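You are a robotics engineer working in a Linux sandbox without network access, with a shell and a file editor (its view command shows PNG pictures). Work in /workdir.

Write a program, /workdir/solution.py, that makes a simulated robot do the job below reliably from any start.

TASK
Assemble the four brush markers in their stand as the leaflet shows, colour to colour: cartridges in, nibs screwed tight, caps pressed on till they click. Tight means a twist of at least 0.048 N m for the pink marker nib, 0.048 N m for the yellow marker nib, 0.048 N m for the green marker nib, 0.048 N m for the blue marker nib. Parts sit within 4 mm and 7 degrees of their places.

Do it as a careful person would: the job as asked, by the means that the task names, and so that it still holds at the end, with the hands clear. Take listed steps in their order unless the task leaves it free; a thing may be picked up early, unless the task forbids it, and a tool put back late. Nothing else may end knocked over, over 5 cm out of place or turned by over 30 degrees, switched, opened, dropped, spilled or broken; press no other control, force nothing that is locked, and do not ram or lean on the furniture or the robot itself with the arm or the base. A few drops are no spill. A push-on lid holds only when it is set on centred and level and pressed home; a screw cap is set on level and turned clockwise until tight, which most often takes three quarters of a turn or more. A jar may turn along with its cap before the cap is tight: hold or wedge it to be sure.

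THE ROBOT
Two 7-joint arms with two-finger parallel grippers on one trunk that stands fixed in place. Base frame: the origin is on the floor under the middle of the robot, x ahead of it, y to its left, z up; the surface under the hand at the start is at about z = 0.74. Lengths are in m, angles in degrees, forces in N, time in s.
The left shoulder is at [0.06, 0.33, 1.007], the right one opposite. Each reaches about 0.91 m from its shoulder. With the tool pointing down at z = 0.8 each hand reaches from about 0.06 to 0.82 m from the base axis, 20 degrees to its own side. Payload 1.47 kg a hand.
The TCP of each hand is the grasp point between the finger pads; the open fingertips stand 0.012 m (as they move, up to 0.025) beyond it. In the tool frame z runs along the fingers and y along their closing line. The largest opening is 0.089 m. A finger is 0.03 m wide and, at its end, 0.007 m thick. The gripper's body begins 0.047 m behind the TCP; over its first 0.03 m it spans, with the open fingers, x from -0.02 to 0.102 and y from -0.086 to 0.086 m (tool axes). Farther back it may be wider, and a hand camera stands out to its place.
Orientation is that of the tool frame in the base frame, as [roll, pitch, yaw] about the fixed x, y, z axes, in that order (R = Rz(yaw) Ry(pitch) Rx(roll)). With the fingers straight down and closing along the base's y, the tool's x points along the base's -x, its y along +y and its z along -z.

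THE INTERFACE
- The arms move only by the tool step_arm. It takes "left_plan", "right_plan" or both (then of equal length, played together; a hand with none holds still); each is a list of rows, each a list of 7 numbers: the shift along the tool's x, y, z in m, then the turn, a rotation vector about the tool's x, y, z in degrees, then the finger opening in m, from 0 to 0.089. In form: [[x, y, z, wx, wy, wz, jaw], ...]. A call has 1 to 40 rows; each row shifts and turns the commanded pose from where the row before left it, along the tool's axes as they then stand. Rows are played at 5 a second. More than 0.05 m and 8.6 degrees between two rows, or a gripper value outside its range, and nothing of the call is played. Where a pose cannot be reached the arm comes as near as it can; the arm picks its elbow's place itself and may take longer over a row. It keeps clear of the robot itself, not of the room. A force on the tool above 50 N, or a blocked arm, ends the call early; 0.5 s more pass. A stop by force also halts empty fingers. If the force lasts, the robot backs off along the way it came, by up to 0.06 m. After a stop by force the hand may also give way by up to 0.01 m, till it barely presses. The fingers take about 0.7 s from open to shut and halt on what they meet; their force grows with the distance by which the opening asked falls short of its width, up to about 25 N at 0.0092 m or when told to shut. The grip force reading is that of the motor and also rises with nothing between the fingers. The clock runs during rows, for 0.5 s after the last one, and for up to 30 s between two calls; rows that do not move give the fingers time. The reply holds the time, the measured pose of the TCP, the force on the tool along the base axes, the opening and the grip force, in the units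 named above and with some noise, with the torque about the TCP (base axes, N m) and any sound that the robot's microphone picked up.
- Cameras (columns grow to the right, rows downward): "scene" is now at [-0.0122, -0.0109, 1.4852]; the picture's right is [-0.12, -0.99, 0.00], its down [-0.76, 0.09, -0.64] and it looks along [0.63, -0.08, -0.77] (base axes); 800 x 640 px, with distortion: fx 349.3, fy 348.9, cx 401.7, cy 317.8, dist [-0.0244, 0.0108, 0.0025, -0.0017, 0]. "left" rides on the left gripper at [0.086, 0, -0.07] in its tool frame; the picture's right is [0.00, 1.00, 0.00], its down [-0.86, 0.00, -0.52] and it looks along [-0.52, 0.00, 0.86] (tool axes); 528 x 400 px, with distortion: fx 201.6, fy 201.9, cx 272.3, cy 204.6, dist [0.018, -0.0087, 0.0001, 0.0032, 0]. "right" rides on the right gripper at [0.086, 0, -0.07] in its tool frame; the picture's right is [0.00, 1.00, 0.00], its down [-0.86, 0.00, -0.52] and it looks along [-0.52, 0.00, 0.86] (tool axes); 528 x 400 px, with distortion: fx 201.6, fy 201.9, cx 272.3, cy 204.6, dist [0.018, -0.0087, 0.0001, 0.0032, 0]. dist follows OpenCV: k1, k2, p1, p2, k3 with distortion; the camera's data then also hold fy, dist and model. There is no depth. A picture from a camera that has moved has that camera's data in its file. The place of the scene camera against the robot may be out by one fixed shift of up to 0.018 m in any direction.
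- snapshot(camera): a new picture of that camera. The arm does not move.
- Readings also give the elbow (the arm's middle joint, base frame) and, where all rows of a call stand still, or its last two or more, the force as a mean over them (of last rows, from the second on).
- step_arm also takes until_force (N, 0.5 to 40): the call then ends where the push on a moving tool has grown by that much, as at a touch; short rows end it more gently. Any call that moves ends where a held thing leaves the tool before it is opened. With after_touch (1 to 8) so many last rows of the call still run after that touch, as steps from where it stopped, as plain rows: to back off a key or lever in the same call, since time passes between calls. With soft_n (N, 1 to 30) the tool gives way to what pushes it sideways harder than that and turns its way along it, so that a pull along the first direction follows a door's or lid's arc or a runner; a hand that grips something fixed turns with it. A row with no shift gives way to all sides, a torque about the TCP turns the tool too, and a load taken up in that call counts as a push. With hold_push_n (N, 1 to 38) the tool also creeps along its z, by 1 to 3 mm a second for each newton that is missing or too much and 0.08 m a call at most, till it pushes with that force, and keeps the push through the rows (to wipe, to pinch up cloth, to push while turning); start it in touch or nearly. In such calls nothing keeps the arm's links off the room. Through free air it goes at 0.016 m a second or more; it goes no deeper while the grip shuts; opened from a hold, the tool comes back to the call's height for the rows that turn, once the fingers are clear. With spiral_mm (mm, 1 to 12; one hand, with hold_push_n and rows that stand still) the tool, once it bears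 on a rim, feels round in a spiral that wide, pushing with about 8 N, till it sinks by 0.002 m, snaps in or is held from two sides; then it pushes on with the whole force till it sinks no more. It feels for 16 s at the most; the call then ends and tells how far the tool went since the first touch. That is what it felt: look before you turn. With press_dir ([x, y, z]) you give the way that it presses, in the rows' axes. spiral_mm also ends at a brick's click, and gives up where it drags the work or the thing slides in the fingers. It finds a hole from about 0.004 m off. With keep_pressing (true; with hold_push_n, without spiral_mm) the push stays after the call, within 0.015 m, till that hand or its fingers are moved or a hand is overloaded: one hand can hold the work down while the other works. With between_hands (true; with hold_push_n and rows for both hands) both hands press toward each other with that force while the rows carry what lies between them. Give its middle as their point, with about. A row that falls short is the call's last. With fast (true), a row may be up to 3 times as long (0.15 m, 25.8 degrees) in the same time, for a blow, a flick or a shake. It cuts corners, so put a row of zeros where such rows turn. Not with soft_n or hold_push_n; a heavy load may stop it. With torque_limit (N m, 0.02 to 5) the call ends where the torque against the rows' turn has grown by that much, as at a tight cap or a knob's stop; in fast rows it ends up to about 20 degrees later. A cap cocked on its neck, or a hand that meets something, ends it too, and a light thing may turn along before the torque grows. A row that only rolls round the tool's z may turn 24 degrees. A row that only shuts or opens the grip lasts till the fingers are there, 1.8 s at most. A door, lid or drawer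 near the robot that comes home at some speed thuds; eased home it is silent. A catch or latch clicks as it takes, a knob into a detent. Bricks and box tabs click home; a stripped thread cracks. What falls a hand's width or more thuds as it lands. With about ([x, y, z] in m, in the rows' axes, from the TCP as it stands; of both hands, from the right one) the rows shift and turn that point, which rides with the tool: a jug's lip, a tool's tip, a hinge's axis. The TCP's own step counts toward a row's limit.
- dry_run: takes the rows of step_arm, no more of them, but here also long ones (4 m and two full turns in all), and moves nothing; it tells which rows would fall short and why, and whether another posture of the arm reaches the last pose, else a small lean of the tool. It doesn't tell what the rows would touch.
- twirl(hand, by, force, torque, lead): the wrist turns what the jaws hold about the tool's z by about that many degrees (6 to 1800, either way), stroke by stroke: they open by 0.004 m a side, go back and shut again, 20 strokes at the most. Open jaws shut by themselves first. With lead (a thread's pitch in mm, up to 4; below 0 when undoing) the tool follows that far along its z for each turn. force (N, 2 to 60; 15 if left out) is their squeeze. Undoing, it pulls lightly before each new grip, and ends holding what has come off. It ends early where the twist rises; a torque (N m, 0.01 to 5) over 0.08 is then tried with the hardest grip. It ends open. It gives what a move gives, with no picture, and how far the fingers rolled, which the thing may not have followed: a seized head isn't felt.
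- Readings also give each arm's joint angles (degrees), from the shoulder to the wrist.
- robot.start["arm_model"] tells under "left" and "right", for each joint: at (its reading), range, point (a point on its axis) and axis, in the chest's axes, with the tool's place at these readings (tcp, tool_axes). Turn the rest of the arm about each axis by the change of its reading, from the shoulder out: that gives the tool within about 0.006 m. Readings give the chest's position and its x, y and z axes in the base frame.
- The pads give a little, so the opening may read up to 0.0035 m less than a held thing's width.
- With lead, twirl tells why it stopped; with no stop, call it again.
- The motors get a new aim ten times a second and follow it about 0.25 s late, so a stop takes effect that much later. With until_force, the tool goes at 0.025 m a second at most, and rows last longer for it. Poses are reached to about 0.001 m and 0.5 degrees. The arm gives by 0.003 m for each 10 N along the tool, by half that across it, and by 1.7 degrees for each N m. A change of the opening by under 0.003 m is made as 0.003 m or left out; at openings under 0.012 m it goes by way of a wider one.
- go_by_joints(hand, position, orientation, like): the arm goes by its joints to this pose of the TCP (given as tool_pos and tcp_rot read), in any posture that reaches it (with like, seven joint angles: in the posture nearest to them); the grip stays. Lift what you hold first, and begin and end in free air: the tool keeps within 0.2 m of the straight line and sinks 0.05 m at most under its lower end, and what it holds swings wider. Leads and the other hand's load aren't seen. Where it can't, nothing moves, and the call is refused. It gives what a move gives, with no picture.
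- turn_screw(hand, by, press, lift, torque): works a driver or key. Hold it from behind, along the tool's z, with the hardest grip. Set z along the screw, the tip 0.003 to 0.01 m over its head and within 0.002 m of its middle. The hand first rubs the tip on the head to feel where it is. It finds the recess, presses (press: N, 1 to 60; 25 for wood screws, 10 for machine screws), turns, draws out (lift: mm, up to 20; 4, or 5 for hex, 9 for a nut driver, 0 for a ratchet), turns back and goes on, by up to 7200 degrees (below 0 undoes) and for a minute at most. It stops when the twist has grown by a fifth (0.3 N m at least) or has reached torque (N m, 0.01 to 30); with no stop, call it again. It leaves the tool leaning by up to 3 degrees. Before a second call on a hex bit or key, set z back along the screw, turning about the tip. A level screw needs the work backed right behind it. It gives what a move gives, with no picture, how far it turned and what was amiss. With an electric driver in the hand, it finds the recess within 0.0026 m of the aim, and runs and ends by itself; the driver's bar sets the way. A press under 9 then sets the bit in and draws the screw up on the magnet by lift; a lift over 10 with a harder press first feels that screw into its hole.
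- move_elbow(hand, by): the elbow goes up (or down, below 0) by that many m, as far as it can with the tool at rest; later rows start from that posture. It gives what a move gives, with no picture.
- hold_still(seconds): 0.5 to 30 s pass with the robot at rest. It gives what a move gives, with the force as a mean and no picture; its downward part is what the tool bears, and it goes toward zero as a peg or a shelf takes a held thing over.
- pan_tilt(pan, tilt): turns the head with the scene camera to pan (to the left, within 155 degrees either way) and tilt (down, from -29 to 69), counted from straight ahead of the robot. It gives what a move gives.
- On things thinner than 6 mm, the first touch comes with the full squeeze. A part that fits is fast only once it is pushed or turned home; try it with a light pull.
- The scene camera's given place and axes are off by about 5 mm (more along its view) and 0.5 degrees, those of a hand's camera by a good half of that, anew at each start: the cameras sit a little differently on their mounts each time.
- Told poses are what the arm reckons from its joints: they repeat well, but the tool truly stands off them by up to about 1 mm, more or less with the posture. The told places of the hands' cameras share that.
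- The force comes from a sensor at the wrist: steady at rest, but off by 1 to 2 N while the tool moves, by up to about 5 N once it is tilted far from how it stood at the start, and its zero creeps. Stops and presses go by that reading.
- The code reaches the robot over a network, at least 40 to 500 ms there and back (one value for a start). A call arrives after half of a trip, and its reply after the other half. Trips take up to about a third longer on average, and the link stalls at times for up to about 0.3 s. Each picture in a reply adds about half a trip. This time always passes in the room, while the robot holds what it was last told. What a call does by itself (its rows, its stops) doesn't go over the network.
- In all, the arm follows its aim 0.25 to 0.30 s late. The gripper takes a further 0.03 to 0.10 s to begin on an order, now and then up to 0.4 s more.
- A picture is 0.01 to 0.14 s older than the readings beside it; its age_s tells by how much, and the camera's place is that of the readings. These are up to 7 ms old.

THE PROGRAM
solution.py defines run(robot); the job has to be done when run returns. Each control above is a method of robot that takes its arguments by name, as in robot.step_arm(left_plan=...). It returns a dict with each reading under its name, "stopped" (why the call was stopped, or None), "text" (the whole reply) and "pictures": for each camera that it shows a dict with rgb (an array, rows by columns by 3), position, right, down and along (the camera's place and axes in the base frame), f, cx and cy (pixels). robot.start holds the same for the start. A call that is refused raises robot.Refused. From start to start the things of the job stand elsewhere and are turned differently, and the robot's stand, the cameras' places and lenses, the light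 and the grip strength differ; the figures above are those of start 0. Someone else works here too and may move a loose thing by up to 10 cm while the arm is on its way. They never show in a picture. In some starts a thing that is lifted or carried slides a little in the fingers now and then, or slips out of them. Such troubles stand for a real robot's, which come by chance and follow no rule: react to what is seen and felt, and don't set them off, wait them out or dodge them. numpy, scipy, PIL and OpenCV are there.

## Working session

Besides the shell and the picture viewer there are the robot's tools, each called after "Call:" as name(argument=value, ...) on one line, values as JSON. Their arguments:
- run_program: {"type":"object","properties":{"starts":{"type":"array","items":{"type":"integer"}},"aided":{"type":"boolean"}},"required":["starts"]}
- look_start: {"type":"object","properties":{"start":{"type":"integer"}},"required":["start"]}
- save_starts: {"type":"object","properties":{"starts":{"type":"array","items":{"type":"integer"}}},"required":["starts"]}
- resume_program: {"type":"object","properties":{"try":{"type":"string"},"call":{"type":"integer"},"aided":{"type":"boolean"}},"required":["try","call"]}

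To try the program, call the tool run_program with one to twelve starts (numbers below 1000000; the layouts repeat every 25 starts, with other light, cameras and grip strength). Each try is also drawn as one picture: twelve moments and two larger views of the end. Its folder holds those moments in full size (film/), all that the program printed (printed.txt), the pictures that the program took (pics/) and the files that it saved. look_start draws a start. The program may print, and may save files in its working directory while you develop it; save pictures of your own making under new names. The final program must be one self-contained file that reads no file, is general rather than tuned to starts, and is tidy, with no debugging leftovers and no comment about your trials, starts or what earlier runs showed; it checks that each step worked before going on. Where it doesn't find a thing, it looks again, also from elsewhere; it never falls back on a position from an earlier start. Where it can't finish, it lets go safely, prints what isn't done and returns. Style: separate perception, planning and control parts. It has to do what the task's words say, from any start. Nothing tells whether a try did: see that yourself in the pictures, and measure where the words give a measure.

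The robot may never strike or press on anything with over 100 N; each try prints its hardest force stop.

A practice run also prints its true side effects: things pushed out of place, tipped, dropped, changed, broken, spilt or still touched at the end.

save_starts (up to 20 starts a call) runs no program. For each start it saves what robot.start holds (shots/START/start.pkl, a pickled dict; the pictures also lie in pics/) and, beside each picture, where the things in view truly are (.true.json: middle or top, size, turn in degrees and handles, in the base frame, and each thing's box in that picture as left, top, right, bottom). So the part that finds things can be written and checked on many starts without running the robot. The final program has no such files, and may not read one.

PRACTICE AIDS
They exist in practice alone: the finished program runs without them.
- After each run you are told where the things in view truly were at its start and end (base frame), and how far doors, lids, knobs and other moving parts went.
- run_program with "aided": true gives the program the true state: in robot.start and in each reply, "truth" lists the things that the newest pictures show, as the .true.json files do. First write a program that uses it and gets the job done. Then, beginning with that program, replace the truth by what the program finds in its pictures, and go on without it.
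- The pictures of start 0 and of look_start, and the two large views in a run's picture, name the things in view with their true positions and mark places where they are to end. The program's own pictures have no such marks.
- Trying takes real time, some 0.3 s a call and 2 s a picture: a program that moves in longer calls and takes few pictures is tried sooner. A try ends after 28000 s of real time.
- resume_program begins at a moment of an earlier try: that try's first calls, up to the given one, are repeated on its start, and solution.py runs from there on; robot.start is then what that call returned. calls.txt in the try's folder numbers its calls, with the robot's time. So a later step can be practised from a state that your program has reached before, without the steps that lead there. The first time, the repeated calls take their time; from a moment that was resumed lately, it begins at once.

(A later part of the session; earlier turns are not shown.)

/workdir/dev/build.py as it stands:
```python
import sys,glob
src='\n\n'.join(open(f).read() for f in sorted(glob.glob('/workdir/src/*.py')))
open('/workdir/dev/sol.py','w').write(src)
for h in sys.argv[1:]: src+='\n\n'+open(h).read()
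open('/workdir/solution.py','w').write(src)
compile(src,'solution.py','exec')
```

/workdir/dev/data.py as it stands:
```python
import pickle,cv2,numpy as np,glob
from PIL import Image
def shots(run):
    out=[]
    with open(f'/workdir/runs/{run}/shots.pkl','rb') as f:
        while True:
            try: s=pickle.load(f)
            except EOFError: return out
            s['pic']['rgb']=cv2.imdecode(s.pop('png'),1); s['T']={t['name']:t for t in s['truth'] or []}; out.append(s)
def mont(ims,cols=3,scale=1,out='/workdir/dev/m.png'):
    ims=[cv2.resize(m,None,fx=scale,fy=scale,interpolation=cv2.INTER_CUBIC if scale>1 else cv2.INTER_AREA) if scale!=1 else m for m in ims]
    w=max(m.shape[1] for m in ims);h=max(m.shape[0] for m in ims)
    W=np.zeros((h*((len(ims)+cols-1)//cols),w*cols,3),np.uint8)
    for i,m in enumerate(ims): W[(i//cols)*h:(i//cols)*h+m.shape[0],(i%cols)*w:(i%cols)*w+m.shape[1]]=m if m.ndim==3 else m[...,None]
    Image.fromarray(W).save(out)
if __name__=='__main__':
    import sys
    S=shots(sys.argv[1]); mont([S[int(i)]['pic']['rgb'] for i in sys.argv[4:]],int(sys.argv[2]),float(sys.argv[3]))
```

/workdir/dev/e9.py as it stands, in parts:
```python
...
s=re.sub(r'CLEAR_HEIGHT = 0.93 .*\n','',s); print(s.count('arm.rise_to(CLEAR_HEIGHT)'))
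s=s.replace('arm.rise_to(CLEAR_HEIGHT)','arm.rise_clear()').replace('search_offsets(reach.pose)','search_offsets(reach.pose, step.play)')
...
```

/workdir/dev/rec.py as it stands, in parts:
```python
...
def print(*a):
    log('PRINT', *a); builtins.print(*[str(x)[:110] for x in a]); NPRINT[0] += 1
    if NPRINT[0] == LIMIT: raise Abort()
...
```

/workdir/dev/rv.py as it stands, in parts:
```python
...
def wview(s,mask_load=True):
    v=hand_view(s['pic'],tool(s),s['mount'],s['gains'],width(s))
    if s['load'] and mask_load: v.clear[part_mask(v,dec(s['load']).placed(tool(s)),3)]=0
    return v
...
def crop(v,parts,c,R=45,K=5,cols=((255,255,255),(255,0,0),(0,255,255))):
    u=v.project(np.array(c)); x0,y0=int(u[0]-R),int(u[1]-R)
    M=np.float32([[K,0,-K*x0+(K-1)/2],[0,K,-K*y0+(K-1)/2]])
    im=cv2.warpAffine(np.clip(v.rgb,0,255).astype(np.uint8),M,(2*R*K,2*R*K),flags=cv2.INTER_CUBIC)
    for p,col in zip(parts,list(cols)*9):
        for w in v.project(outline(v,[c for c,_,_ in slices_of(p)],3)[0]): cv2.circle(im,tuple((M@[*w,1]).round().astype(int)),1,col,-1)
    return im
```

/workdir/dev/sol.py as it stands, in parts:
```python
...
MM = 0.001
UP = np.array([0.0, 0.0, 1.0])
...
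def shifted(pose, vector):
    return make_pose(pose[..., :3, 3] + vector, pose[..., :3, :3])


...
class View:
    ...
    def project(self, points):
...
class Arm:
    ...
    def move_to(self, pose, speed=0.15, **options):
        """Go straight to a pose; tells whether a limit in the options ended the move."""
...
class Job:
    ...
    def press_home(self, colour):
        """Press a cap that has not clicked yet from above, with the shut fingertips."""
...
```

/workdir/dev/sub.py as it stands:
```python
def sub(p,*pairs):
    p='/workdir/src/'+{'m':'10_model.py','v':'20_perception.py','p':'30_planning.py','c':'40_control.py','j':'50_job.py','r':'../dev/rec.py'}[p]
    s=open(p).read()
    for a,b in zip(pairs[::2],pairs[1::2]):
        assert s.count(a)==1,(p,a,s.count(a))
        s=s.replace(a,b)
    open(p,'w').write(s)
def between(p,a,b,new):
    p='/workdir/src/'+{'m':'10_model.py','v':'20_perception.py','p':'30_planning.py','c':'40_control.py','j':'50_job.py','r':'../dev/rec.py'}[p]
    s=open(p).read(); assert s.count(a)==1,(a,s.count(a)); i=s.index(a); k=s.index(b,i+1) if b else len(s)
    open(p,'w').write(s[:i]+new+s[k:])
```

```bash
cd /workdir; grep -v "^  #\|   shot" runs/030_start317/log.txt | cut -c1-170 | sed -n 9,26p; cd dev; python3 mkresume.py 026_start316 "INJECT cartridge in green" 1; cd ..; python3 dev/build.py dev/rec.py dev/resume.py
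```

```text
> add_part  cartridge in pink
> look_for  cartridge pink [791.6  73.5 752.5] False 0
= note_parts [<pink cartridge [795.3  71.6 745.5] tilt 89.5 az -159 err [-0.7 -1.4 -0.5]>] 0.3s
= fetching None 1.1s
= fetching None 1.1s
> make_handy  <pink cartridge [795.3  71.6 745.5] tilt 89.5 az -159 err [-0.7 -1.4 -0.5]>
= clearing <reach cost 8.4 tilt 45 xaz -68 jaw 76 q [  3  67  17  59  40  38 -90] th 90 contact 62 foot [-13. -31.  17.]> 1.5s
> pick  left <pink cartridge [795.3  71.6 745.5] tilt 89.5 az -159 err [-0.7 -1.4 -0.5]>
= measure_again <pink cartridge [795.8  71.8 745.5] tilt 89.5 az -159 err [-0.2 -1.2 -0.5]> 0.0s
> lay_down  left
> look_for  cartridge pink [536.3 -34.9 745.7] False 0
= note_parts [<pink cartridge [536.6 -35.3 745.3] tilt 90.0 az 43 err [-1.4 -0.3  0.3]>] 0.4s
= fetching <reach cost 2.1 tilt 2 xaz 43 jaw 24 q [38 41 -4 93  6 47 74] th 88 contact 24 foot [-52.   0.  23.]> 0.6s
> pick  left <pink cartridge [536.6 -35.3 745.3] tilt 90.0 az 43 err [-1.4 -0.3  0.3]>
= measure_again <pink cartridge [541.3 -31.2 745.3] tilt 90.0 az 43 err [3.3 3.8 0.3]> 0.0s
> take_aim  left cartridge in
= load err(tool) [ 6.5 -0.1 -0.4] tilt 0 true 180
PRINT Setback at 'cartridge in', pink: the pink cartridge has slid in the fingers.
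call 443 shot 57 {'pink': 2, 'yellow': 2, 'green': 1, 'blue': 1}
```

Call:
resume_program(try="026_start316", call=442, aided=true)

```text
start 316: the program ran to its end; ended at 845 s after 97 calls; force stops 0; side effects: none; picture: runs/031_start316/film.png
truly, at the start (base frame, m): marker stand middle [0.547, -0.114, 0.759], turned -90.0 degrees; pink marker barrel middle [0.608, 0.235, 0.785], turned -90.0 degrees; pink ink cartridge middle [0.493, 0.175, 0.775], turned -90.0 degrees; yellow marker barrel middle [0.608, 0.115, 0.785], turned -90.0 degrees; yellow ink cartridge middle [0.493, 0.235, 0.775], turned -90.0 degrees; green marker barrel middle [0.608, 0.295, 0.785], turned -90.0 degrees; green ink cartridge middle [0.493, 0.115, 0.775], turned -90.0 degrees; blue marker barrel middle [0.608, 0.175, 0.785], turned -90.0 degrees; blue ink cartridge middle [0.493, 0.295, 0.775], turned -90.0 degrees; pink marker nib middle [0.651, -0.423, 0.759], turned 149.0 degrees; pink marker cap middle [0.542, -0.432, 0.759], turned 26.0 degrees; yellow marker nib middle [0.527, -0.391, 0.759], turned -99.0 degrees; yellow marker cap middle [0.667, -0.469, 0.759], turned 81.0 degrees; green marker nib middle [0.65, -0.53, 0.759], turned -96.0 degrees; green marker cap middle [0.483, -0.512, 0.759], turned 118.0 degrees; blue marker nib middle [0.54, -0.521, 0.759], turned 35.0 degrees
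truly, at the end (base frame, m): marker stand middle [0.547, -0.114, 0.759], turned -90.0 degrees; pink marker barrel middle [0.555, -0.018, 0.793], turned -123.0 degrees; pink ink cartridge middle [0.555, -0.019, 0.819], turned -113.0 degrees; yellow marker barrel middle [0.555, -0.082, 0.793], turned 175.0 degrees; yellow ink cartridge middle [0.555, -0.082, 0.819], turned -151.0 degrees; green marker barrel middle [0.555, -0.146, 0.793], turned -50.0 degrees; green ink cartridge middle [0.555, -0.146, 0.819], turned 164.0 degrees; blue marker barrel middle [0.556, -0.21, 0.793], turned 169.0 degrees; blue ink cartridge middle [0.493, 0.295, 0.775], turned -90.0 degrees; pink marker nib middle [0.651, -0.423, 0.759], turned 149.0 degrees; pink marker cap middle [0.542, -0.432, 0.759], turned 26.0 degrees; yellow marker nib middle [0.527, -0.391, 0.759], turned -99.0 degrees; yellow marker cap middle [0.667, -0.469, 0.759], turned 81.0 degrees; green marker nib middle [0.65, -0.53, 0.759], turned -96.0 degrees; green marker cap middle [0.483, -0.512, 0.759], turned 118.0 degrees; blue marker nib middle [0.54, -0.521, 0.759], turned 35.0 degrees
done cartridge in green
Not done: pink: nib set on; pink: nib screwed tight; pink: cap set on; pink: cap pressed home; yellow: nib set
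```

```bash
cd /workdir; grep -v "^  #\|   shot" runs/031_start316/log.txt | cut -c1-170 | sed -n 9,26p
```

```text
> add_part  cartridge in green
> look_for  cartridge green [529.9 -95.7 809. ] True 0
= note_parts [] 0.6s
> look_for  cartridge green [ 481.  -520.9  761.5]  0
= note_parts [<green cap [ 482.6 -510.4  758.9] tilt 89.9 az -59 err [-0.4  1.6 -0.1]>, <blue nib [ 539.8 -520.9  758.7] tilt 90.2 az 22 err [-0.2  0.1 -0.3]>] 1.9s
> look_for  cartridge green [ 649.6 -531.   761.5]  0
= note_parts [<yellow cap [ 667.3 -467.5  760.4] tilt 85.8 az -106 err [0.3 1.5 1.4]>, <green nib [ 649.6 -530.   759.1] tilt 89.4 az -92 err [-0.4 -0.   0.1]>] 3.2s
> look_round 
> look_for  cartridge green [ 520.1 -100.6  790.5]  50
= note_parts [<green cartridge [530.5 -95.4 809. ] tilt 0.0 az -83 err [-0.5  0.6  0. ]>] 0.8s
= fetching <reach cost 1.8 tilt 10 xaz 30 jaw 24 q [ -5  17  32 125 -15  31   7] th 10 contact 26 foot [-8.  0. 58.]> 1.9s
> pick  right <green cartridge [530.5 -95.4 809. ] tilt 0.0 az -83 err [-0.5  0.6  0. ]>
= measure_again <green cartridge [531.3 -94.8 809. ] tilt 0.0 az -82 err [0.3 1.2 0. ]> 0.0s
> take_aim  right cartridge in
= load err(tool) [ 1.7 -0.2  0.2] tilt 0 true 0
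= measure_aim [ 554.6 -145.9  835. ] 0.0s
> withdraw 
PRINT Not done: pink: nib set on; pink: nib screwed tight; pink: cap set on; pink: cap pressed home; yellow: nib set on; yellow: nib screwed tight; yellow: cap set on; ye
```

```bash
cd /workdir; grep -A16 "^> press_home yellow" runs/026_start303/log.txt | cut -c1-200; grep -c "^> press_home" runs/026_start303/log.txt; grep -B3 -A3 "INJECT cap set on yellow" runs/026_start303/log.txt | cut -c1-220
```

```text
4
  #1111 1595.8 st r n4 [606.5 -19.2 950.7] q [ 45  47   9 101  66 -73 -32] F [3.1, -0.6, -1.8] T [-0.05, -0.2, 0.03] w 0.0192   
  #1112 1597.4 st r n5f [606.2 -19.5 925.8] q [ 46  51   8 100  66 -74 -30] F [3.3, -0.5, -1.7] T [-0.06, -0.16, 0.02] w 0.0192   
  #1113 1599.5 st r n7f [605.8 -19.6 891.7] q [ 46  55   8  99  64 -74 -26] F [3.3, -0.8, -1.3] T [-0.02, -0.09, 0.07] w 0.0192   
INJECT cap set on yellow nopress
> press  right yellow 1 []
  #1114 1600.5 st r n1 [605.9 -19.7 891.9] q [ 46  55   8  99  64 -74 -26] F [3.2, -0.9, -1.3] T [-0.02, -0.1, 0.08] w 0.0284   
  #1115 1601.8 st r n3 [605.6 -20.3 949.1] q [ 46  47   8 102  67 -72 -32] F [2.3, -0.8, -1.3] T [-0.03, -0.13, 0.07] w 0.0284   
```

```bash
cd /workdir; grep -A22 "^> press_home" runs/026_start303/log.txt | cut -c1-220 | head -40
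```

```text
> press_home  pink
> press_home  yellow
= pressing <reach cost 0.7 tilt 0 xaz -120 jaw 0 q [ 47  40 -29  72  19  72 138] > 0.1s
  #1216 1737.2 st r n1 [486.  -38.9 853.3] q [102  31 -52 128 -67  43 138] F [2.2, -0.5, -0.9] T [-0.03, 0.01, -0.04] w 0.0   
  #1217 1738.5 go r n0 [537.8 -37.1 908.9] q [ 89  32 -45 110 -46  56 138] F [1.5, -0.2, -0.3] T [-0.04, 0.05, -0.09] w 0.0 dq 1  
  #1218 1739.8 go r n0 [556.4 -31.9 941.9] q [ 77  34 -40  92 -24  69 139] F [0.5, 0.6, 0.2] T [-0.08, 0.02, -0.07] w 0.0 dq 1  
  #1219 1741.0 go r n0 [586.8 -33.2 942.6] q [ 62  37 -35  78  -2  74 138] F [0.2, 0.4, 0.3] T [-0.06, 0.02, -0.02] w 0.0 dq 1  
  #1220 1742.3 go r n0 [626.3 -23.9 969.9] q [ 46  40 -30  65  18  80 139] F [-0.4, 0.7, 0.2] T [-0.1, -0.06, -0.01] w 0.0 dq 1  
  #1221 1744.6 st r n8f [626.5 -24.1 932.5] q [ 47  40 -29  71  19  74 138] F [-0.1, 0.0, 0.5] T [0.0, -0.02, 0.0] w 0.0   
  #1222 1746.0 st r n4f [626.4 -24.  922.7] q [ 47  40 -29  71  19  73 139] F [0.0, 0.0, 0.8] T [0.0, 0.0, -0.02] w 0.0  stopped in row 4 (right hand): TOUCH;e row's  heard: snap
  #1223 1747.3 st r n5f [626.5 -23.8 922.7] q [ 47  41 -29  71  19  73 139] F [-0.1, 0.5, 1.1] T [-0.08, 0.0, -0.01] w 0.0  stopped in row 3 (right hand): TOUCH;e row's  
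> press  right yellow 3 [12, 22, 32]
  #1224 1748.4 st r n2 [626.4 -24.  969.8] q [ 46  40 -29  65  18  80 140] F [0.1, 0.4, -0.2] T [-0.06, 0.01, -0.02] w 0.0   
> press_home  green
> press_home  blue
> inspect 
  #1225 1749.9 st r n1 [626.4 -24.1 970.6] q [ 46  40 -29  65  18  80 140] F [0.0, 0.0, -0.1] T [-0.01, 0.0, 0.0] w 0.0888   
  #1226 1751.2 go r n0 [576.6 -25.2 952.5] q [ 62  34 -34  80  -3  74 139] F [-0.1, 0.5, -0.1] T [-0.08, -0.04, -0.02] w 0.0888 dq 1  
  #1227 1752.4 go r n0 [531.8 -21.6 950.3] q [ 80  29 -40  96 -23  68 137] F [0.2, 0.3, 0.6] T [0.0, 0.04, -0.04] w 0.0888 dq 1  
  #1228 1753.8 go r n0 [519.8  33.8 853.7] q [ 97  43 -48 111 -54  43 128] F [1.9, 0.2, -0.7] T [-0.06, 0.02, -0.1] w 0.0888 dq 1  
  #1229 1754.9 st r n2 [519.3  34.2 853.5] q [ 97  43 -48 111 -54  43 128] F [1.9, 0.0, -0.6] T [-0.06, 0.03, -0.08] w 0.0888   
   shot 128 right inspect
  #1231 1756.3 st r n3 [485.2 -39.7 854.2] q [106  33 -56 128 -65  41 136] F [1.7, -0.4, -0.6] T [-0.03, 0.03, -0.04] w 0.0888   
  #1232 1757.4 st r n2 [485.9 -39.  854.4] q [106  33 -55 128 -65  41 136] F [1.8, -0.3, -0.6] T [-0.03, 0.03, -0.04] w 0.0888   
   shot 129 right inspect
= measure_stand <stand [618.78 -55.75 778.01] -89.6 [0.618, -0.055, 0.759]> 0.0s
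= steps_seen 5 0.1s
= steps_seen 5 0.1s
= steps_seen 5 0.1s
= steps_seen 5 0.1s
> withdraw 
  #1234 1759.3 st r n4 [485.8 -39.7 933.7] q [113  19 -62 128 -67  51 128] F [2.0, -0.1, -1.0] T [-0.05, -0.01, -0.07] w 0.0888   
  #1235 1761.7 go r n0 [ 505.5 -205.3  988.9] q [ 98 -18 -59 130 -65  72  99] F [0.7, -0.2, 0.1] T [0.02, 0.04, -0.02] w 0.0888 dq 4  
  #1236 1763.1 go r n0 [ 453.  -378.4 1027.6] q [ 72 -48 -49 134 -59  86  68] F [0.6, 0.4, 0.1] T [-0.06, 0.06, -0.04] w 0.0888 dq 4  
  #1237 1764.7 go r n0 [ 330.2 -519.5 1030.3] q [ 58 -86 -44 135 -59 109  41] F [0.0, 0.4, 0.3] T [-0.06, 0.01, -0.03] w 0.0888 dq 0  
PRINT All four markers are assembled.
```

```bash
cd /workdir/dev; cat > e8.py <<'E'
from sub import sub, between
between('j','''        for force in forces:
''','    def press_home(','''        self.clicked.discard(colour)
        for force in forces:
            arm.move_to(shifted(arm.pose, -12 * MM * UP), speed=0.005, until_force=force)
            if self.rig.clicks > clicks:
                self.clicked.add(colour)
                break

''')
E
python3 e8.py; cd ..; python3 dev/build.py dev/rec.py dev/inject.py; awk 'length>120' src/*.py; cp -r src dev/src_031
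```

```text
(no output)
```

Call:
run_program(starts=[301,313,320,321,322,323,324,327,329,332,334,335], aided=true)

```text
start 301: the program ran to its end; ended at 1899 s after 1186 calls; force stops 0; side effects: none; picture: runs/032_start301/film.png
truly, at the start (base frame, m): marker stand middle [0.693, -0.017, 0.759], turned -99.0 degrees; pink marker barrel middle [0.758, 0.335, 0.785], turned -90.0 degrees; pink ink cartridge middle [0.643, 0.275, 0.775], turned -90.0 degrees; yellow marker barrel middle [0.758, 0.215, 0.785], turned -90.0 degrees; yellow ink cartridge middle [0.643, 0.335, 0.775], turned -90.0 degrees; green marker barrel middle [0.758, 0.395, 0.785], turned -90.0 degrees; green ink cartridge middle [0.643, 0.215, 0.775], turned -90.0 degrees; blue marker barrel middle [0.758, 0.275, 0.785], turned -90.0 degrees; blue ink cartridge middle [0.643, 0.395, 0.775], turned -90.0 degrees; pink marker nib middle [0.643, -0.283, 0.759], turned -44.0 degrees; pink marker cap middle [0.756, -0.368, 0.77], turned -96.0 degrees; yellow marker nib middle [0.62, -0.441, 0.759], turned -32.0 degrees; yellow marker cap middle [0.755, -0.274, 0.759], turned 72.0 degrees; green marker nib middle [0.701, -0.32, 0.759], turned 36.0 degrees; green marker cap middle [0.697, -0.389, 0.759], turned 87.0 degrees; blue marker nib middle [0.615, -0.325, 0.759], turned 81.0 degrees
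truly, at the end (base frame, m): marker stand middle [0.693, -0.017, 0.759], turned -99.0 degrees; pink marker barrel middle [0.715, 0.077, 0.793], turned -126.0 degrees; yellow marker barrel middle [0.705, 0.014, 0.793], turned -159.0 degrees; green marker barrel middle [0.695, -0.05, 0.793], turned -125.0 degrees; green ink cartridge middle [0.868, -0.027, 0.746], turned -2.0 degrees; blue marker barrel middle [0.686, -0.113, 0.793], turned -117.0 degrees; pink marker nib middle [0.715, 0.077, 0.858], turned 160.0 degrees; pink marker cap middle [0.715, 0.077, 0.876], turned -81.0 degrees; yellow marker nib middle [0.705, 0.014, 0.858], turned -121.0 degrees; yellow marker cap middle [0.705, 0.014, 0.876], turned -141.0 degrees; green marker nib middle [0.701, -0.32, 0.759], turned 36.0 degrees; green marker cap middle [0.697, -0.389, 0.759], turned 87.0 degrees; blue marker nib middle [0.686, -0.113, 0.858], turned -20.0 degrees; blue marker cap middle [0.686, -0.113, 0.876], turned 145.0 degrees
11 Not done: green: cartridge in; green: nib set on; green: nib screwed tight; green: cap set on; green

start 313: the program ran to its end; ended at 2317 s after 1519 calls; force stops 0; side effects: none; picture: runs/032_start313/film.png
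truly, at the start (base frame, m): marker stand middle [0.556, 0.027, 0.759], turned -85.0 degrees; pink marker barrel middle [0.608, 0.385, 0.785], turned -90.0 degrees; pink ink cartridge middle [0.493, 0.325, 0.775], turned -90.0 degrees; yellow marker barrel middle [0.608, 0.265, 0.785], turned -90.0 degrees; yellow ink cartridge middle [0.493, 0.385, 0.775], turned -90.0 degrees; green marker barrel middle [0.608, 0.445, 0.785], turned -90.0 degrees; green ink cartridge middle [0.493, 0.265, 0.775], turned -90.0 degrees; blue marker barrel middle [0.608, 0.325, 0.785], turned -90.0 degrees; blue ink cartridge middle [0.493, 0.445, 0.775], turned -90.0 degrees; pink marker nib middle [0.436, -0.259, 0.759], turned -69.0 degrees; pink marker cap middle [0.442, -0.311, 0.759], turned -106.0 degrees; yellow marker nib middle [0.659, -0.34, 0.759], turned -92.0 degrees; yellow marker cap middle [0.52, -0.216, 0.759], turned -44.0 degrees; green marker nib middle [0.499, -0.367, 0.759], turned 21.0 degrees; green marker cap middle [0.657, -0.264, 0.759], turned -42.0 degrees; blue marker nib middle [0.542, -0.338, 0.759], turned -69.0 degrees
truly, at the end (base frame, m): marker stand middle [0.556, 0.027, 0.759], turned -85.0 degrees; pink marker barrel middle [0.555, 0.124, 0.793], turned -118.0 degrees; yellow marker barrel middle [0.561, 0.06, 0.793], turned -118.0 degrees; green marker barrel middle [0.567, -0.004, 0.793], turned -108.0 degrees; blue marker barrel middle [0.573, -0.068, 0.793], turned -109.0 degrees; pink marker nib middle [0.555, 0.124, 0.858], turned 46.0 degrees; pink marker cap middle [0.555, 0.124, 0.876], turned -168.0 degrees; yellow marker nib middle [0.561, 0.06, 0.858], turned 148.0 degrees; yellow marker cap middle [0.561, 0.06, 0.876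], turned 180.0 degrees; green marker nib middle [0.567, -0.004, 0.858], turned -81.0 degrees; green marker cap middle [0.567, -0.004, 0.876], turned -78.0 degrees; blue marker nib middle [0.573, -0.068, 0.858], turned -69.0 degrees; blue marker cap middle [0.573, -0.068, 0.876], turned -82.0 degrees; barrel board middle [0.553, 0.356, 0.75], turned -90.0 degrees; nib board middle [0.537, -0.257, 0.748], turned -91.0 degrees
9 All four markers are assembled.

start 320: the program ran to its end; ended at 2260 s after 1633 calls; force stops 0; side effects: none; picture: runs/032_start320/film.png
truly, at the start (base frame, m): marker stand middle [0.536, -0.03, 0.759], turned -99.0 degrees; pink marker barrel middle [0.608, 0.335, 0.785], turned -90.0 degrees; pink ink cartridge middle [0.493, 0.275, 0.775], turned -90.0 degrees; yellow marker barrel middle [0.608, 0.215, 0.785], turned -90.0 degrees; yellow ink cartridge middle [0.493, 0.335, 0.775], turned -90.0 degrees; green marker barrel middle [0.608, 0.395, 0.785], turned -90.0 degrees; green ink cartridge middle [0.493, 0.215, 0.775], turned -90.0 degrees; blue marker barrel middle [0.608, 0.275, 0.785], turned -90.0 degrees; blue ink cartridge middle [0.493, 0.395, 0.775], turned -90.0 degrees; pink marker nib middle [0.656, -0.411, 0.759], turned 120.0 degrees; pink marker cap middle [0.691, -0.263, 0.759], turned -163.0 degrees; yellow marker nib middle [0.515, -0.271, 0.759], turned 169.0 degrees; yellow marker cap middle [0.665, -0.372, 0.759], turned -107.0 degrees; green marker nib middle [0.558, -0.433, 0.759], turned 45.0 degrees; green marker cap middle [0.476, -0.278, 0.759], turned 155.0 degrees; blue marker nib middle [0.538, -0.23, 0.759], turned -159.0 degrees
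truly, at the end (base frame, m): marker stand middle [0.536, -0.03, 0.759], turned -99.0 degrees; pink marker barrel middle [0.559, 0.064, 0.793], turned -125.0 degrees; yellow marker barrel middle [0.548, 0.0, 0.793], turned -111.0 degrees; green marker barrel middle [0.539, -0.063, 0.793], turned -107.0 degrees; blue marker barrel middle [0.53, -0.126, 0.793], turned -43.0 degrees; pink marker nib middle [0.559, 0.064, 0.858], turned 151.0 degrees; pink marker cap middle [0.559, 0.064, 0.876], turned 161.0 degrees; yellow marker nib middle [0.548, 0.0, 0.858], turned -96.0 degrees; yellow marker cap middle [0.548, 0.0, 0.876], turned -150.0 degrees; green marker nib middle [0.539, -0.063, 0.858], turned 139.0 degrees; green marker cap middle [0.539, -0.063, 0.876], turned -163.0 degrees; blue marker nib middle [0.53, -0.126, 0.858], turned -137.0 degrees; blue marker cap middle [0.53, -0.126, 0.876], turned -37.0 degrees; nib board middle [0.553, -0.315, 0.748], turned -90.0 degrees; barrel board middle [0.553, 0.305, 0.75], turned -90.0 degrees
9 All four markers are assembled.

start 321: the program ran to its end; ended at 2146 s after 1441 calls; force stops 0; side effects: none; picture: runs/032_start321/film.png
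truly, at the start (base frame, m): marker stand middle [0.544, -0.057, 0.759], turned -89.0 degrees; pink marker barrel middle [0.608, 0.285, 0.785], turned -90.0 degrees; pink ink cartridge middle [0.493, 0.225, 0.775], turned -90.0 degrees; yellow marker barrel middle [0.608, 0.165, 0.785], turned -90.0 degrees; yellow ink cartridge middle [0.493, 0.285, 0.775], turned -90.0 degrees; green marker barrel middle [0.608, 0.345, 0.785], turned -90.0 degrees; green ink cartridge middle [0.493, 0.165, 0.775], turned -90.0 degrees; blue marker barrel middle [0.608, 0.225, 0.785], turned -90.0 degrees; blue ink cartridge middle [0.493, 0.345, 0.775], turned -90.0 degrees; pink marker nib middle [0.559, -0.403, 0.759], turned 85.0 degrees; pink marker cap middle [0.549, -0.358, 0.759], turned -92.0 degrees; yellow marker nib middle [0.441, -0.431, 0.759], turned 32.0 degrees; yellow marker cap middle [0.545, -0.286, 0.759], turned 153.0 degrees; green marker nib middle [0.513, -0.415, 0.759], turned 51.0 degrees; green marker cap middle [0.652, -0.357, 0.759], turned 24.0 degrees; blue marker nib middle [0.494, -0.48, 0.759], turned 71.0 degrees
truly, at the end (base frame, m): marker stand middle [0.544, -0.057, 0.759], turned -89.0 degrees; pink marker barrel middle [0.549, 0.039, 0.793], turned -122.0 degrees; yellow marker barrel middle [0.551, -0.025, 0.793], turned -121.0 degrees; green marker barrel middle [0.553, -0.089, 0.793], turned 32.0 degrees; blue marker barrel middle [0.554, -0.153, 0.793], turned 155.0 degrees; pink marker nib middle [0.549, 0.039, 0.858], turned -140.0 degrees; pink marker cap middle [0.549, 0.039, 0.876], turned 169.0 degrees; yellow marker nib middle [0.551, -0.025, 0.858], turned 149.0 degrees; yellow marker cap middle [0.551, -0.025, 0.876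], turned 166.0 degrees; green marker nib middle [0.553, -0.089, 0.858], turned -100.0 degrees; green marker cap middle [0.553, -0.089, 0.876], turned -168.0 degrees; blue marker nib middle [0.554, -0.153, 0.858], turned -112.0 degrees; blue marker cap middle [0.554, -0.153, 0.876], turned -70.0 degrees; nib board middle [0.544, -0.359, 0.748], turned -92.0 degrees; barrel board middle [0.553, 0.255, 0.75], turned -90.0 degrees
8 All four markers are assembled.

start 322: the program ran to its end; ended at 2206 s after 1424 calls; force stops 0; side effects: none; picture: runs/032_start322/film.png
truly, at the start (base frame, m): marker stand middle [0.549, 0.035, 0.759], turned -90.0 degrees; pink marker barrel middle [0.608, 0.385, 0.785], turned -90.0 degrees; pink ink cartridge middle [0.493, 0.325, 0.775], turned -90.0 degrees; yellow marker barrel middle [0.608, 0.265, 0.785], turned -90.0 degrees; yellow ink cartridge middle [0.493, 0.385, 0.775], turned -90.0 degrees; green marker barrel middle [0.608, 0.445, 0.785], turned -90.0 degrees; green ink cartridge middle [0.493, 0.265, 0.775], turned -90.0 degrees; blue marker barrel middle [0.608, 0.325, 0.785], turned -90.0 degrees; blue ink cartridge middle [0.493, 0.445, 0.775], turned -90.0 degrees; pink marker nib middle [0.671, -0.2, 0.759], turned 158.0 degrees; pink marker cap middle [0.568, -0.252, 0.759], turned -174.0 degrees; yellow marker nib middle [0.45, -0.265, 0.759], turned -162.0 degrees; yellow marker cap middle [0.591, -0.386, 0.759], turned -114.0 degrees; green marker nib middle [0.445, -0.37, 0.759], turned 14.0 degrees; green marker cap middle [0.519, -0.191, 0.759], turned -148.0 degrees; blue marker nib middle [0.562, -0.326, 0.759], turned -26.0 degrees
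truly, at the end (base frame, m): marker stand middle [0.549, 0.035, 0.759], turned -90.0 degrees; pink marker barrel middle [0.556, 0.131, 0.793], turned -125.0 degrees; yellow marker barrel middle [0.557, 0.067, 0.793], turned -122.0 degrees; green marker barrel middle [0.557, 0.003, 0.793], turned -107.0 degrees; blue marker barrel middle [0.558, -0.061, 0.793], turned -64.0 degrees; pink marker nib middle [0.556, 0.131, 0.858], turned -160.0 degrees; pink marker cap middle [0.556, 0.131, 0.876], turned -150.0 degrees; yellow marker nib middle [0.557, 0.067, 0.858], turned 180.0 degrees; yellow marker cap middle [0.557, 0.067, 0.876], turned 171.0 degrees; green marker nib middle [0.557, 0.003, 0.858], turned -100.0 degrees; green marker cap middle [0.557, 0.003, 0.876], turned -100.0 degrees; blue marker nib middle [0.558, -0.061, 0.858], turned 145.0 degrees; blue marker cap middle [0.558, -0.061, 0.876], turned -68.0 degrees; barrel board middle [0.553, 0.355, 0.75], turned -90.0 degrees; nib board middle [0.555, -0.257, 0.748], turned -92.0 degrees
7 All four markers are assembled.

start 323: the program ran to its end; ended at 2428 s after 1520 calls; force stops 0; side effects: none; picture: runs/032_start323/film.png
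truly, at the start (base frame, m): marker stand middle [0.673, -0.007, 0.759], turned -90.0 degrees; pink marker barrel middle [0.758, 0.335, 0.785], turned -90.0 degrees; pink ink cartridge middle [0.643, 0.275, 0.775], turned -90.0 degrees; yellow marker barrel middle [0.758, 0.215, 0.785], turned -90.0 degrees; yellow ink cartridge middle [0.643, 0.335, 0.775], turned -90.0 degrees; green marker barrel middle [0.758, 0.395, 0.785], turned -90.0 degrees; green ink cartridge middle [0.643, 0.215, 0.775], turned -90.0 degrees; blue marker barrel middle [0.758, 0.275, 0.785], turned -90.0 degrees; blue ink cartridge middle [0.643, 0.395, 0.775], turned -90.0 degrees; pink marker nib middle [0.656, -0.305, 0.759], turned -168.0 degrees; pink marker cap middle [0.687, -0.395, 0.759], turned -165.0 degrees; yellow marker nib middle [0.743, -0.25, 0.759], turned -156.0 degrees; yellow marker cap middle [0.812, -0.397, 0.759], turned -31.0 degrees; green marker nib middle [0.699, -0.351, 0.759], turned -179.0 degrees; green marker cap middle [0.804, -0.314, 0.759], turned 80.0 degrees; blue marker nib middle [0.723, -0.431, 0.759], turned 26.0 degrees
truly, at the end (base frame, m): marker stand middle [0.672, -0.007, 0.759], turned -90.0 degrees; pink marker barrel middle [0.68, 0.089, 0.793], turned -115.0 degrees; yellow marker barrel middle [0.681, 0.025, 0.793], turned -111.0 degrees; green marker barrel middle [0.68, -0.039, 0.793], turned -146.0 degrees; blue marker barrel middle [0.68, -0.103, 0.793], turned 34.0 degrees; pink marker nib middle [0.68, 0.089, 0.858], turned 157.0 degrees; pink marker cap middle [0.68, 0.089, 0.876], turned -160.0 degrees; yellow marker nib middle [0.681, 0.025, 0.858], turned -127.0 degrees; yellow marker cap middle [0.681, 0.025,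 0.876], turned -128.0 degrees; green marker nib middle [0.68, -0.039, 0.858], turned 159.0 degrees; green marker cap middle [0.68, -0.039, 0.876], turned 146.0 degrees; blue marker nib middle [0.68, -0.103, 0.858], turned -111.0 degrees; blue marker cap middle [0.68, -0.103, 0.876], turned -88.0 degrees
9 All four markers are assembled.

start 324: the program ran to its end; ended at 2220 s after 1342 calls; force stops 0; side effects: none; picture: runs/032_start324/film.png
truly, at the start (base frame, m): marker stand middle [0.606, -0.112, 0.759], turned -88.0 degrees; pink marker barrel middle [0.658, 0.235, 0.785], turned -90.0 degrees; pink ink cartridge middle [0.543, 0.175, 0.775], turned -90.0 degrees; yellow marker barrel middle [0.658, 0.115, 0.785], turned -90.0 degrees; yellow ink cartridge middle [0.543, 0.235, 0.775], turned -90.0 degrees; green marker barrel middle [0.658, 0.295, 0.785], turned -90.0 degrees; green ink cartridge middle [0.543, 0.115, 0.775], turned -90.0 degrees; blue marker barrel middle [0.658, 0.175, 0.785], turned -90.0 degrees; blue ink cartridge middle [0.543, 0.295, 0.775], turned -90.0 degrees; pink marker nib middle [0.696, -0.522, 0.759], turned -152.0 degrees; pink marker cap middle [0.673, -0.41, 0.759], turned -76.0 degrees; yellow marker nib middle [0.502, -0.52, 0.759], turned 159.0 degrees; yellow marker cap middle [0.58, -0.433, 0.759], turned -150.0 degrees; green marker nib middle [0.613, -0.391, 0.759], turned 18.0 degrees; green marker cap middle [0.716, -0.335, 0.759], turned 148.0 degrees; blue marker nib middle [0.574, -0.496, 0.759], turned -152.0 degrees
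truly, at the end (base frame, m): marker stand middle [0.606, -0.112, 0.759], turned -88.0 degrees; pink marker barrel middle [0.611, -0.016, 0.793], turned -123.0 degrees; yellow marker barrel middle [0.613, -0.079, 0.793], turned -122.0 degrees; green marker barrel middle [0.615, -0.144, 0.793], turned -63.0 degrees; blue marker barrel middle [0.617, -0.208, 0.793], turned -125.0 degrees; pink marker nib middle [0.611, -0.016, 0.858], turned -22.0 degrees; pink marker cap middle [0.611, -0.016, 0.876], turned 177.0 degrees; yellow marker nib middle [0.613, -0.079, 0.858], turned 151.0 degrees; yellow marker cap middle [0.613, -0.079, 0.876], turned 159.0 degrees; green marker nib middle [0.615, -0.144, 0.858], turned -91.0 degrees; green marker cap middle [0.615, -0.144, 0.876], turned -88.0 degrees; blue marker nib middle [0.617, -0.208, 0.858], turned -121.0 degrees; blue marker cap middle [0.617, -0.208, 0.876], turned -86.0 degrees; nib board middle [0.586, -0.396, 0.748], turned -88.0 degrees
5 All four markers are assembled.

start 327: the program ran to its end; ended at 1744 s after 1276 calls; force stops 0; side effects: none; picture: runs/032_start327/film.png
truly, at the start (base frame, m): marker stand middle [0.554, -0.057, 0.759], turned -88.0 degrees; pink marker barrel middle [0.608, 0.285, 0.785], turned -90.0 degrees; pink ink cartridge middle [0.493, 0.225, 0.775], turned -90.0 degrees; yellow marker barrel middle [0.608, 0.165, 0.785], turned -90.0 degrees; yellow ink cartridge middle [0.493, 0.285, 0.775], turned -90.0 degrees; green marker barrel middle [0.608, 0.345, 0.785], turned -90.0 degrees; green ink cartridge middle [0.493, 0.165, 0.775], turned -90.0 degrees; blue marker barrel middle [0.608, 0.225, 0.785], turned -90.0 degrees;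 blue ink cartridge middle [0.493, 0.345, 0.775], turned -90.0 degrees; pink marker nib middle [0.437, -0.457, 0.759], turned 49.0 degrees; pink marker cap middle [0.533, -0.431, 0.759], turned 59.0 degrees; yellow marker nib middle [0.649, -0.359, 0.759], turned -157.0 degrees; yellow marker cap middle [0.484, -0.473, 0.759], turned 174.0 degrees; green marker nib middle [0.605, -0.384, 0.759], turned -154.0 degrees; green marker cap middle [0.518, -0.296, 0.759], turned 45.0 degrees; blue marker nib middle [0.49, -0.432, 0.759], turned -137.0 degrees
truly, at the end (base frame, m): marker stand middle [0.554, -0.057, 0.759], turned -88.0 degrees; pink marker barrel middle [0.559, 0.039, 0.793], turned -125.0 degrees; yellow marker barrel middle [0.561, -0.024, 0.793], turned -121.0 degrees; green marker barrel middle [0.563, -0.089, 0.793], turned -161.0 degrees; blue marker barrel middle [0.565, -0.153, 0.793], turned -167.0 degrees; pink marker nib middle [0.559, 0.039, 0.858], turned -169.0 degrees; pink marker cap middle [0.559, 0.039, 0.876], turned -169.0 degrees; yellow marker nib middle [0.561, -0.024, 0.858], turned -167.0 degrees; yellow marker cap middle [0.561, -0.024, 0.876], turned -175.0 degrees; green marker nib middle [0.563, -0.089, 0.858], turned -91.0 degrees; green marker cap middle [0.563, -0.089, 0.876], turned -65.0 degrees; blue marker nib middle [0.565, -0.153, 0.858], turned -67.0 degrees; blue marker cap middle [0.565, -0.153, 0.876], turned -70.0 degrees; nib board middle [0.536, -0.35, 0.748], turned -88.0 degrees; barrel board middle [0.553, 0.255, 0.75], turned -90.0 degrees
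5 All four markers are assembled.

start 329: the program ran to its end; ended at 1955 s after 1254 calls; force stops 0; side effects: none; picture: runs/032_start329/film.png
truly, at the start (base frame, m): marker stand middle [0.6, 0.019, 0.759], turned -92.0 degrees; pink marker barrel middle [0.658, 0.385, 0.785], turned -90.0 degrees; pink ink cartridge middle [0.543, 0.325, 0.775], turned -90.0 degrees; yellow marker barrel middle [0.658, 0.265, 0.785], turned -90.0 degrees; yellow ink cartridge middle [0.543, 0.385, 0.775], turned -90.0 degrees; green marker barrel middle [0.658, 0.445, 0.785], turned -90.0 degrees; green ink cartridge middle [0.543, 0.265, 0.775], turned -90.0 degrees; blue marker barrel middle [0.658, 0.325, 0.785], turned -90.0 degrees; blue ink cartridge middle [0.543, 0.445, 0.775], turned -90.0 degrees; pink marker nib middle [0.715, -0.236, 0.759], turned 123.0 degrees; pink marker cap middle [0.573, -0.233, 0.759], turned 159.0 degrees; yellow marker nib middle [0.588, -0.356, 0.759], turned 120.0 degrees; yellow marker cap middle [0.496, -0.366, 0.759], turned 167.0 degrees; green marker nib middle [0.711, -0.364, 0.759], turned 27.0 degrees; green marker cap middle [0.608, -0.277, 0.759], turned -67.0 degrees; blue marker nib middle [0.499, -0.23, 0.759], turned -83.0 degrees
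truly, at the end (base frame, m): marker stand middle [0.6, 0.019, 0.759], turned -92.0 degrees; pink marker barrel middle [0.61, 0.115, 0.793], turned -126.0 degrees; yellow marker barrel middle [0.609, 0.051, 0.793], turned -122.0 degrees; green marker barrel middle [0.607, -0.013, 0.793], turned -146.0 degrees; blue marker barrel middle [0.605, -0.077, 0.793], turned -130.0 degrees; pink marker nib middle [0.61, 0.115, 0.858], turned -179.0 degrees; pink marker cap middle [0.61, 0.115, 0.876], turned 44.0 degrees; yellow marker nib middle [0.609, 0.051, 0.858], turned 174.0 degrees; yellow marker cap middle [0.609, 0.051, 0.876], turned 170.0 degrees; green marker nib middle [0.607, -0.013, 0.858], turned 149.0 degrees; green marker cap middle [0.607, -0.013, 0.876], turned 135.0 degrees; blue marker nib middle [0.605, -0.077, 0.858], turned -94.0 degrees; blue marker cap middle [0.605, -0.077, 0.876], turned 32.0 degrees; barrel board middle [0.603, 0.355, 0.75], turned -90.0 degrees
6 All four markers are assembled.

start 332: the program ran to its end; ended at 2246 s after 1623 calls; force stops 0; side effects: none; picture: runs/032_start332/film.png
truly, at the start (base frame, m): marker stand middle [0.582, -0.122, 0.759], turned -81.0 degrees; pink marker barrel middle [0.658, 0.235, 0.785], turned -90.0 degrees; pink ink cartridge middle [0.543, 0.175, 0.775], turned -90.0 degrees; yellow marker barrel middle [0.658, 0.115, 0.785], turned -90.0 degrees; yellow ink cartridge middle [0.543, 0.235, 0.775], turned -90.0 degrees; green marker barrel middle [0.658, 0.295, 0.785], turned -90.0 degrees; green ink cartridge middle [0.543, 0.115, 0.775], turned -90.0 degrees; blue marker barrel middle [0.658, 0.175, 0.785], turned -90.0 degrees; blue ink cartridge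 middle [0.543, 0.295, 0.775], turned -90.0 degrees; pink marker nib middle [0.653, -0.478, 0.759], turned 149.0 degrees; pink marker cap middle [0.55, -0.417, 0.759], turned -148.0 degrees; yellow marker nib middle [0.652, -0.367, 0.759], turned 78.0 degrees; yellow marker cap middle [0.656, -0.551, 0.759], turned -130.0 degrees; green marker nib middle [0.59, -0.489, 0.759], turned 106.0 degrees; green marker cap middle [0.641, -0.436, 0.759], turned -119.0 degrees; blue marker nib middle [0.532, -0.359, 0.759], turned -149.0 degrees
truly, at the end (base frame, m): marker stand middle [0.582, -0.122, 0.759], turned -81.0 degrees; pink marker barrel middle [0.575, -0.026, 0.793], turned -125.0 degrees; yellow marker barrel middle [0.585, -0.089, 0.793], turned -119.0 degrees; green marker barrel middle [0.595, -0.152, 0.793], turned -124.0 degrees; blue marker barrel middle [0.605, -0.216, 0.793], turned 155.0 degrees; pink marker nib middle [0.575, -0.026, 0.858], turned 160.0 degrees; pink marker cap middle [0.575, -0.026, 0.876], turned 159.0 degrees; yellow marker nib middle [0.585, -0.089, 0.858], turned 101.0 degrees; yellow marker cap middle [0.585, -0.089, 0.876], turned 104.0 degrees; green marker nib middle [0.595, -0.152, 0.858], turned 167.0 degrees; green marker cap middle [0.595, -0.152, 0.876], turned 167.0 degrees; blue marker nib middle [0.605, -0.216, 0.858], turned -113.0 degrees; blue marker cap middle [0.605, -0.216, 0.876], turned -83.0 degrees; nib board middle [0.582, -0.423, 0.748], turned -94.0 degrees
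11 All four markers are assembled.

start 334: the program ran to its end; ended at 1852 s after 1192 calls; force stops 0; side effects: none; picture: runs/032_start334/film.png
truly, at the start (base frame, m): marker stand middle [0.518, 0.045, 0.759], turned -90.0 degrees; pink marker barrel middle [0.558, 0.385, 0.785], turned -90.0 degrees; pink ink cartridge middle [0.443, 0.325, 0.775], turned -90.0 degrees; yellow marker barrel middle [0.558, 0.265, 0.785], turned -90.0 degrees; yellow ink cartridge middle [0.443, 0.385, 0.775], turned -90.0 degrees; green marker barrel middle [0.558, 0.445, 0.785], turned -90.0 degrees; green ink cartridge middle [0.443, 0.265, 0.775], turned -90.0 degrees; blue marker barrel middle [0.558, 0.325, 0.785], turned -90.0 degrees; blue ink cartridge middle [0.443, 0.445, 0.775], turned -90.0 degrees; pink marker nib middle [0.635, -0.215, 0.759], turned 80.0 degrees; pink marker cap middle [0.531, -0.348, 0.759], turned -168.0 degrees; yellow marker nib middle [0.46, -0.39, 0.759], turned -140.0 degrees; yellow marker cap middle [0.626, -0.273, 0.759], turned -155.0 degrees; green marker nib middle [0.523, -0.386, 0.759], turned 172.0 degrees; green marker cap middle [0.566, -0.307, 0.759], turned 167.0 degrees; blue marker nib middle [0.552, -0.207, 0.759], turned 42.0 degrees
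truly, at the end (base frame, m): marker stand middle [0.518, 0.045, 0.759], turned -90.0 degrees; pink marker barrel middle [0.526, 0.142, 0.793], turned -124.0 degrees; yellow marker barrel middle [0.541, 0.216, 0.766], turned -114.0 degrees; yellow ink cartridge middle [0.443, 0.385, 0.775], turned -90.0 degrees; green marker barrel middle [0.526, 0.013, 0.793], turned -154.0 degrees; blue marker barrel middle [0.526, -0.051, 0.793], turned -169.0 degrees; pink marker nib middle [0.526, 0.142, 0.858], turned -100.0 degrees; pink marker cap middle [0.526, 0.142, 0.876], turned -166.0 degrees; yellow marker nib middle [0.459, -0.389, 0.759], turned 145.0 degrees; yellow marker cap middle [0.624, -0.272, 0.759], turned 129.0 degrees; green marker nib middle [0.526, 0.013, 0.858], turned 160.0 degrees; green marker cap middle [0.526, 0.013, 0.876], turned -116.0 degrees; blue marker nib middle [0.526, -0.051, 0.858], turned -81.0 degrees; blue marker cap middle [0.526, -0.051, 0.876], turned -82.0 degrees; barrel board middle [0.503, 0.355, 0.75], turned -90.0 degrees; nib board middle [0.515, -0.258, 0.748], turned -90.0 degrees
11 Not done: yellow: barrel in the stand; yellow: cartridge in; yellow: nib set on; yellow: nib screwed

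start 335: the program ran to its end; ended at 1834 s after 1356 calls; force stops 0; side effects: none; picture: runs/032_start335/film.png
truly, at the start (base frame, m): marker stand middle [0.638, -0.064, 0.759], turned -98.0 degrees; pink marker barrel middle [0.708, 0.285, 0.785], turned -90.0 degrees; pink ink cartridge middle [0.593, 0.225, 0.775], turned -90.0 degrees; yellow marker barrel middle [0.708, 0.165, 0.785], turned -90.0 degrees; yellow ink cartridge middle [0.593, 0.285, 0.775], turned -90.0 degrees; green marker barrel middle [0.708, 0.345, 0.785], turned -90.0 degrees; green ink cartridge middle [0.593, 0.165, 0.775], turned -90.0 degrees; blue marker barrel middle [0.708, 0.225, 0.785], turned -90.0 degrees; blue ink cartridge middle [0.593, 0.345, 0.775], turned -90.0 degrees; pink marker nib middle [0.651, -0.355, 0.759], turned 16.0 degrees; pink marker cap middle [0.788, -0.49, 0.759], turned 121.0 degrees; yellow marker nib middle [0.544, -0.341, 0.759], turned -5.0 degrees; yellow marker cap middle [0.617, -0.535, 0.75], turned -71.0 degrees; green marker nib middle [0.789, -0.329, 0.759], turned 33.0 degrees; green marker cap middle [0.621, -0.297, 0.759], turned 123.0 degrees; blue marker nib middle [0.559, -0.437, 0.759], turned -175.0 degrees
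truly, at the end (base frame, m): marker stand middle [0.638, -0.064, 0.759], turned -98.0 degrees; pink marker barrel middle [0.66, 0.03, 0.793], turned -113.0 degrees; yellow marker barrel middle [0.651, -0.033, 0.793], turned -124.0 degrees; green marker barrel middle [0.641, -0.097, 0.793], turned -175.0 degrees; blue marker barrel middle [0.631, -0.16, 0.793], turned -124.0 degrees; pink marker nib middle [0.66, 0.03, 0.858], turned -158.0 degrees; pink marker cap middle [0.66, 0.03, 0.876], turned 173.0 degrees; yellow marker nib middle [0.651, -0.033, 0.858], turned 133.0 degrees; yellow marker cap middle [0.651, -0.033, 0.876], turned 164.0 degrees; green marker nib middle [0.641, -0.097, 0.858], turned -9.0 degrees; green marker cap middle [0.641, -0.097, 0.876], turned -112.0 degrees; blue marker nib middle [0.631, -0.16, 0.858], turned -101.0 degrees; blue marker cap middle [0.631, -0.16, 0.876], turned 111.0 degrees
4 All four markers are assembled.
```

```bash
cd /workdir; for r in runs/032_*; do echo "== ${r#runs/032_}"; grep -E "^PRINT" $r/log.txt | grep -v "injected\|All four" | sed 's/PRINT //; s/Setback at //' | cut -c1-100 | uniq -c; done; cd dev; cat > dd3.py <<'E'
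from rv import *
S=shots('032_start334'); n='yellow marker barrel'
idx=[i for i,s in enumerate(S) if n in s['T'] and abs(s['T'][n]['centre'][2]-.766)<.002 and s['tag']=='look_for']
print(idx[:12], S[idx[0]]['T'][n])
C=np.array(S[idx[0]]['T'][n]['centre'])
idx=[i for i in idx if np.linalg.norm(wview(S[i]).project(C)-[264,180])<120]; print(idx[:12])
mont([crop(wview(S[i]),[],C,70,3) for i in idx[:4]],4)
E
python3 dd3.py
```

```text
== start301
      1 'barrel in the stand', yellow: the yellow barrel slipped out of the fingers.
      1 Not made out in the stand: pink.
      1 'cartridge in', green: the green cartridge slipped out of the fingers.
      5 'cartridge in', green: there is no way to take the green cartridge.
      1 Not done: green: cartridge in; green: nib set on; green: nib screwed tight; green: cap set on; green
== start313
      1 'barrel in the stand', blue: the blue barrel slipped out of the fingers.
      1 'cartridge in', yellow: the yellow cartridge slipped out of the fingers.
      4 'nib set on', pink: the fingers met something beside the pink nib.
== start320
      1 'barrel in the stand', blue: the blue barrel slipped out of the fingers.
      1 'cartridge in', green: the green cartridge slipped out of the fingers.
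      1 'nib set on', blue: the blue nib is no longer where it was.
      1 'cap set on', yellow: the yellow cap slipped out of the fingers.
      1 Looking again, as the yellow cap does not go in.
      1 'cap set on', yellow: the yellow cap does not go in.
== start321
      1 'barrel in the stand', green: the green barrel slipped out of the fingers.
      1 'cartridge in', green: the green cartridge slipped out of the fingers.
      1 'nib set on', pink: the pink nib slipped out of the fingers.
      1 'nib screwed tight', green: there is no way to hold the green marker.
      1 'cap set on', yellow: the yellow cap slipped out of the fingers.
      2 'cap set on', yellow: the stand is not in sight.
== start322
      1 'cartridge in', yellow: the yellow cartridge slipped out of the fingers.
      1 'nib set on', blue: the blue nib slipped out of the fingers.
      1 'nib screwed tight', yellow: go_by_joints was refused: it found no way there; nothing moved.
== start323
      1 'barrel in the stand', blue: the blue barrel slipped out of the fingers.
      1 'cartridge in', green: the green cartridge slipped out of the fingers.
      1 'cartridge in', green: the green cartridge has slid in the fingers.
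      1 'nib set on', yellow: the yellow nib is no longer where it was.
== start324
      1 'cartridge in', yellow: the yellow cartridge slipped out of the fingers.
      1 'nib set on', pink: the pink nib slipped out of the fingers.
      1 'nib set on', pink: the pink nib has slid in the fingers.
      1 'nib screwed tight', green: there is no way to hold the green marker.
== start327
      1 'cartridge in', pink: the pink cartridge slipped out of the fingers.
      1 The pink marker looks 2 steps done, not 1.
      1 'cap set on', yellow: the yellow cap slipped out of the fingers.
== start329
      1 'cartridge in', blue: the blue cartridge slipped out of the fingers.
      1 'nib set on', blue: the blue nib slipped out of the fingers.
      1 The blue marker looks 3 steps done, not 2.
      1 'cap set on', pink: the pink cap is no longer where it was.
== start332
      1 'cartridge in', green: the green cartridge slipped out of the fingers.
      1 'cartridge in', green: the fingers met something above the green cartridge.
      1 'cartridge in', green: the green cartridge is no longer where it was.
      1 'cartridge in', green: the green cartridge has slid in the fingers.
== start334
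      1 'barrel in the stand', yellow: the yellow barrel slipped out of the fingers.
      1 'barrel in the stand', yellow: go_by_joints was refused: it found no way there; nothing moved.
      5 'barrel in the stand', yellow: the yellow barrel is no longer where it was.
      1 'nib set on', pink: the pink nib slipped out of the fingers.
      1 'nib set on', pink: the pink nib has slid in the fingers.
      1 Not done: yellow: barrel in the stand; yellow: cartridge in; yellow: nib set on; yellow: nib screwed
== start335
      1 'cartridge in', yellow: the yellow cartridge slipped out of the fingers.
      1 'nib set on', green: the green nib slipped out of the fingers.
      1 'cap set on', blue: the blue cap slipped out of the fingers.
[17, 18, 23, 24, 28, 29, 33, 34, 39, 40, 45, 46] {'name': 'yellow marker barrel', 'centre': [0.541, 0.216, 0.766], 'size': [0.02, 0.02, 0.083], 'yaw': -114.0, 'tilt': 64, 'foot_top_z': [0.737, 0.795]}
[17, 18, 28, 29, 33, 34, 39, 40, 45, 46, 51, 52]
```

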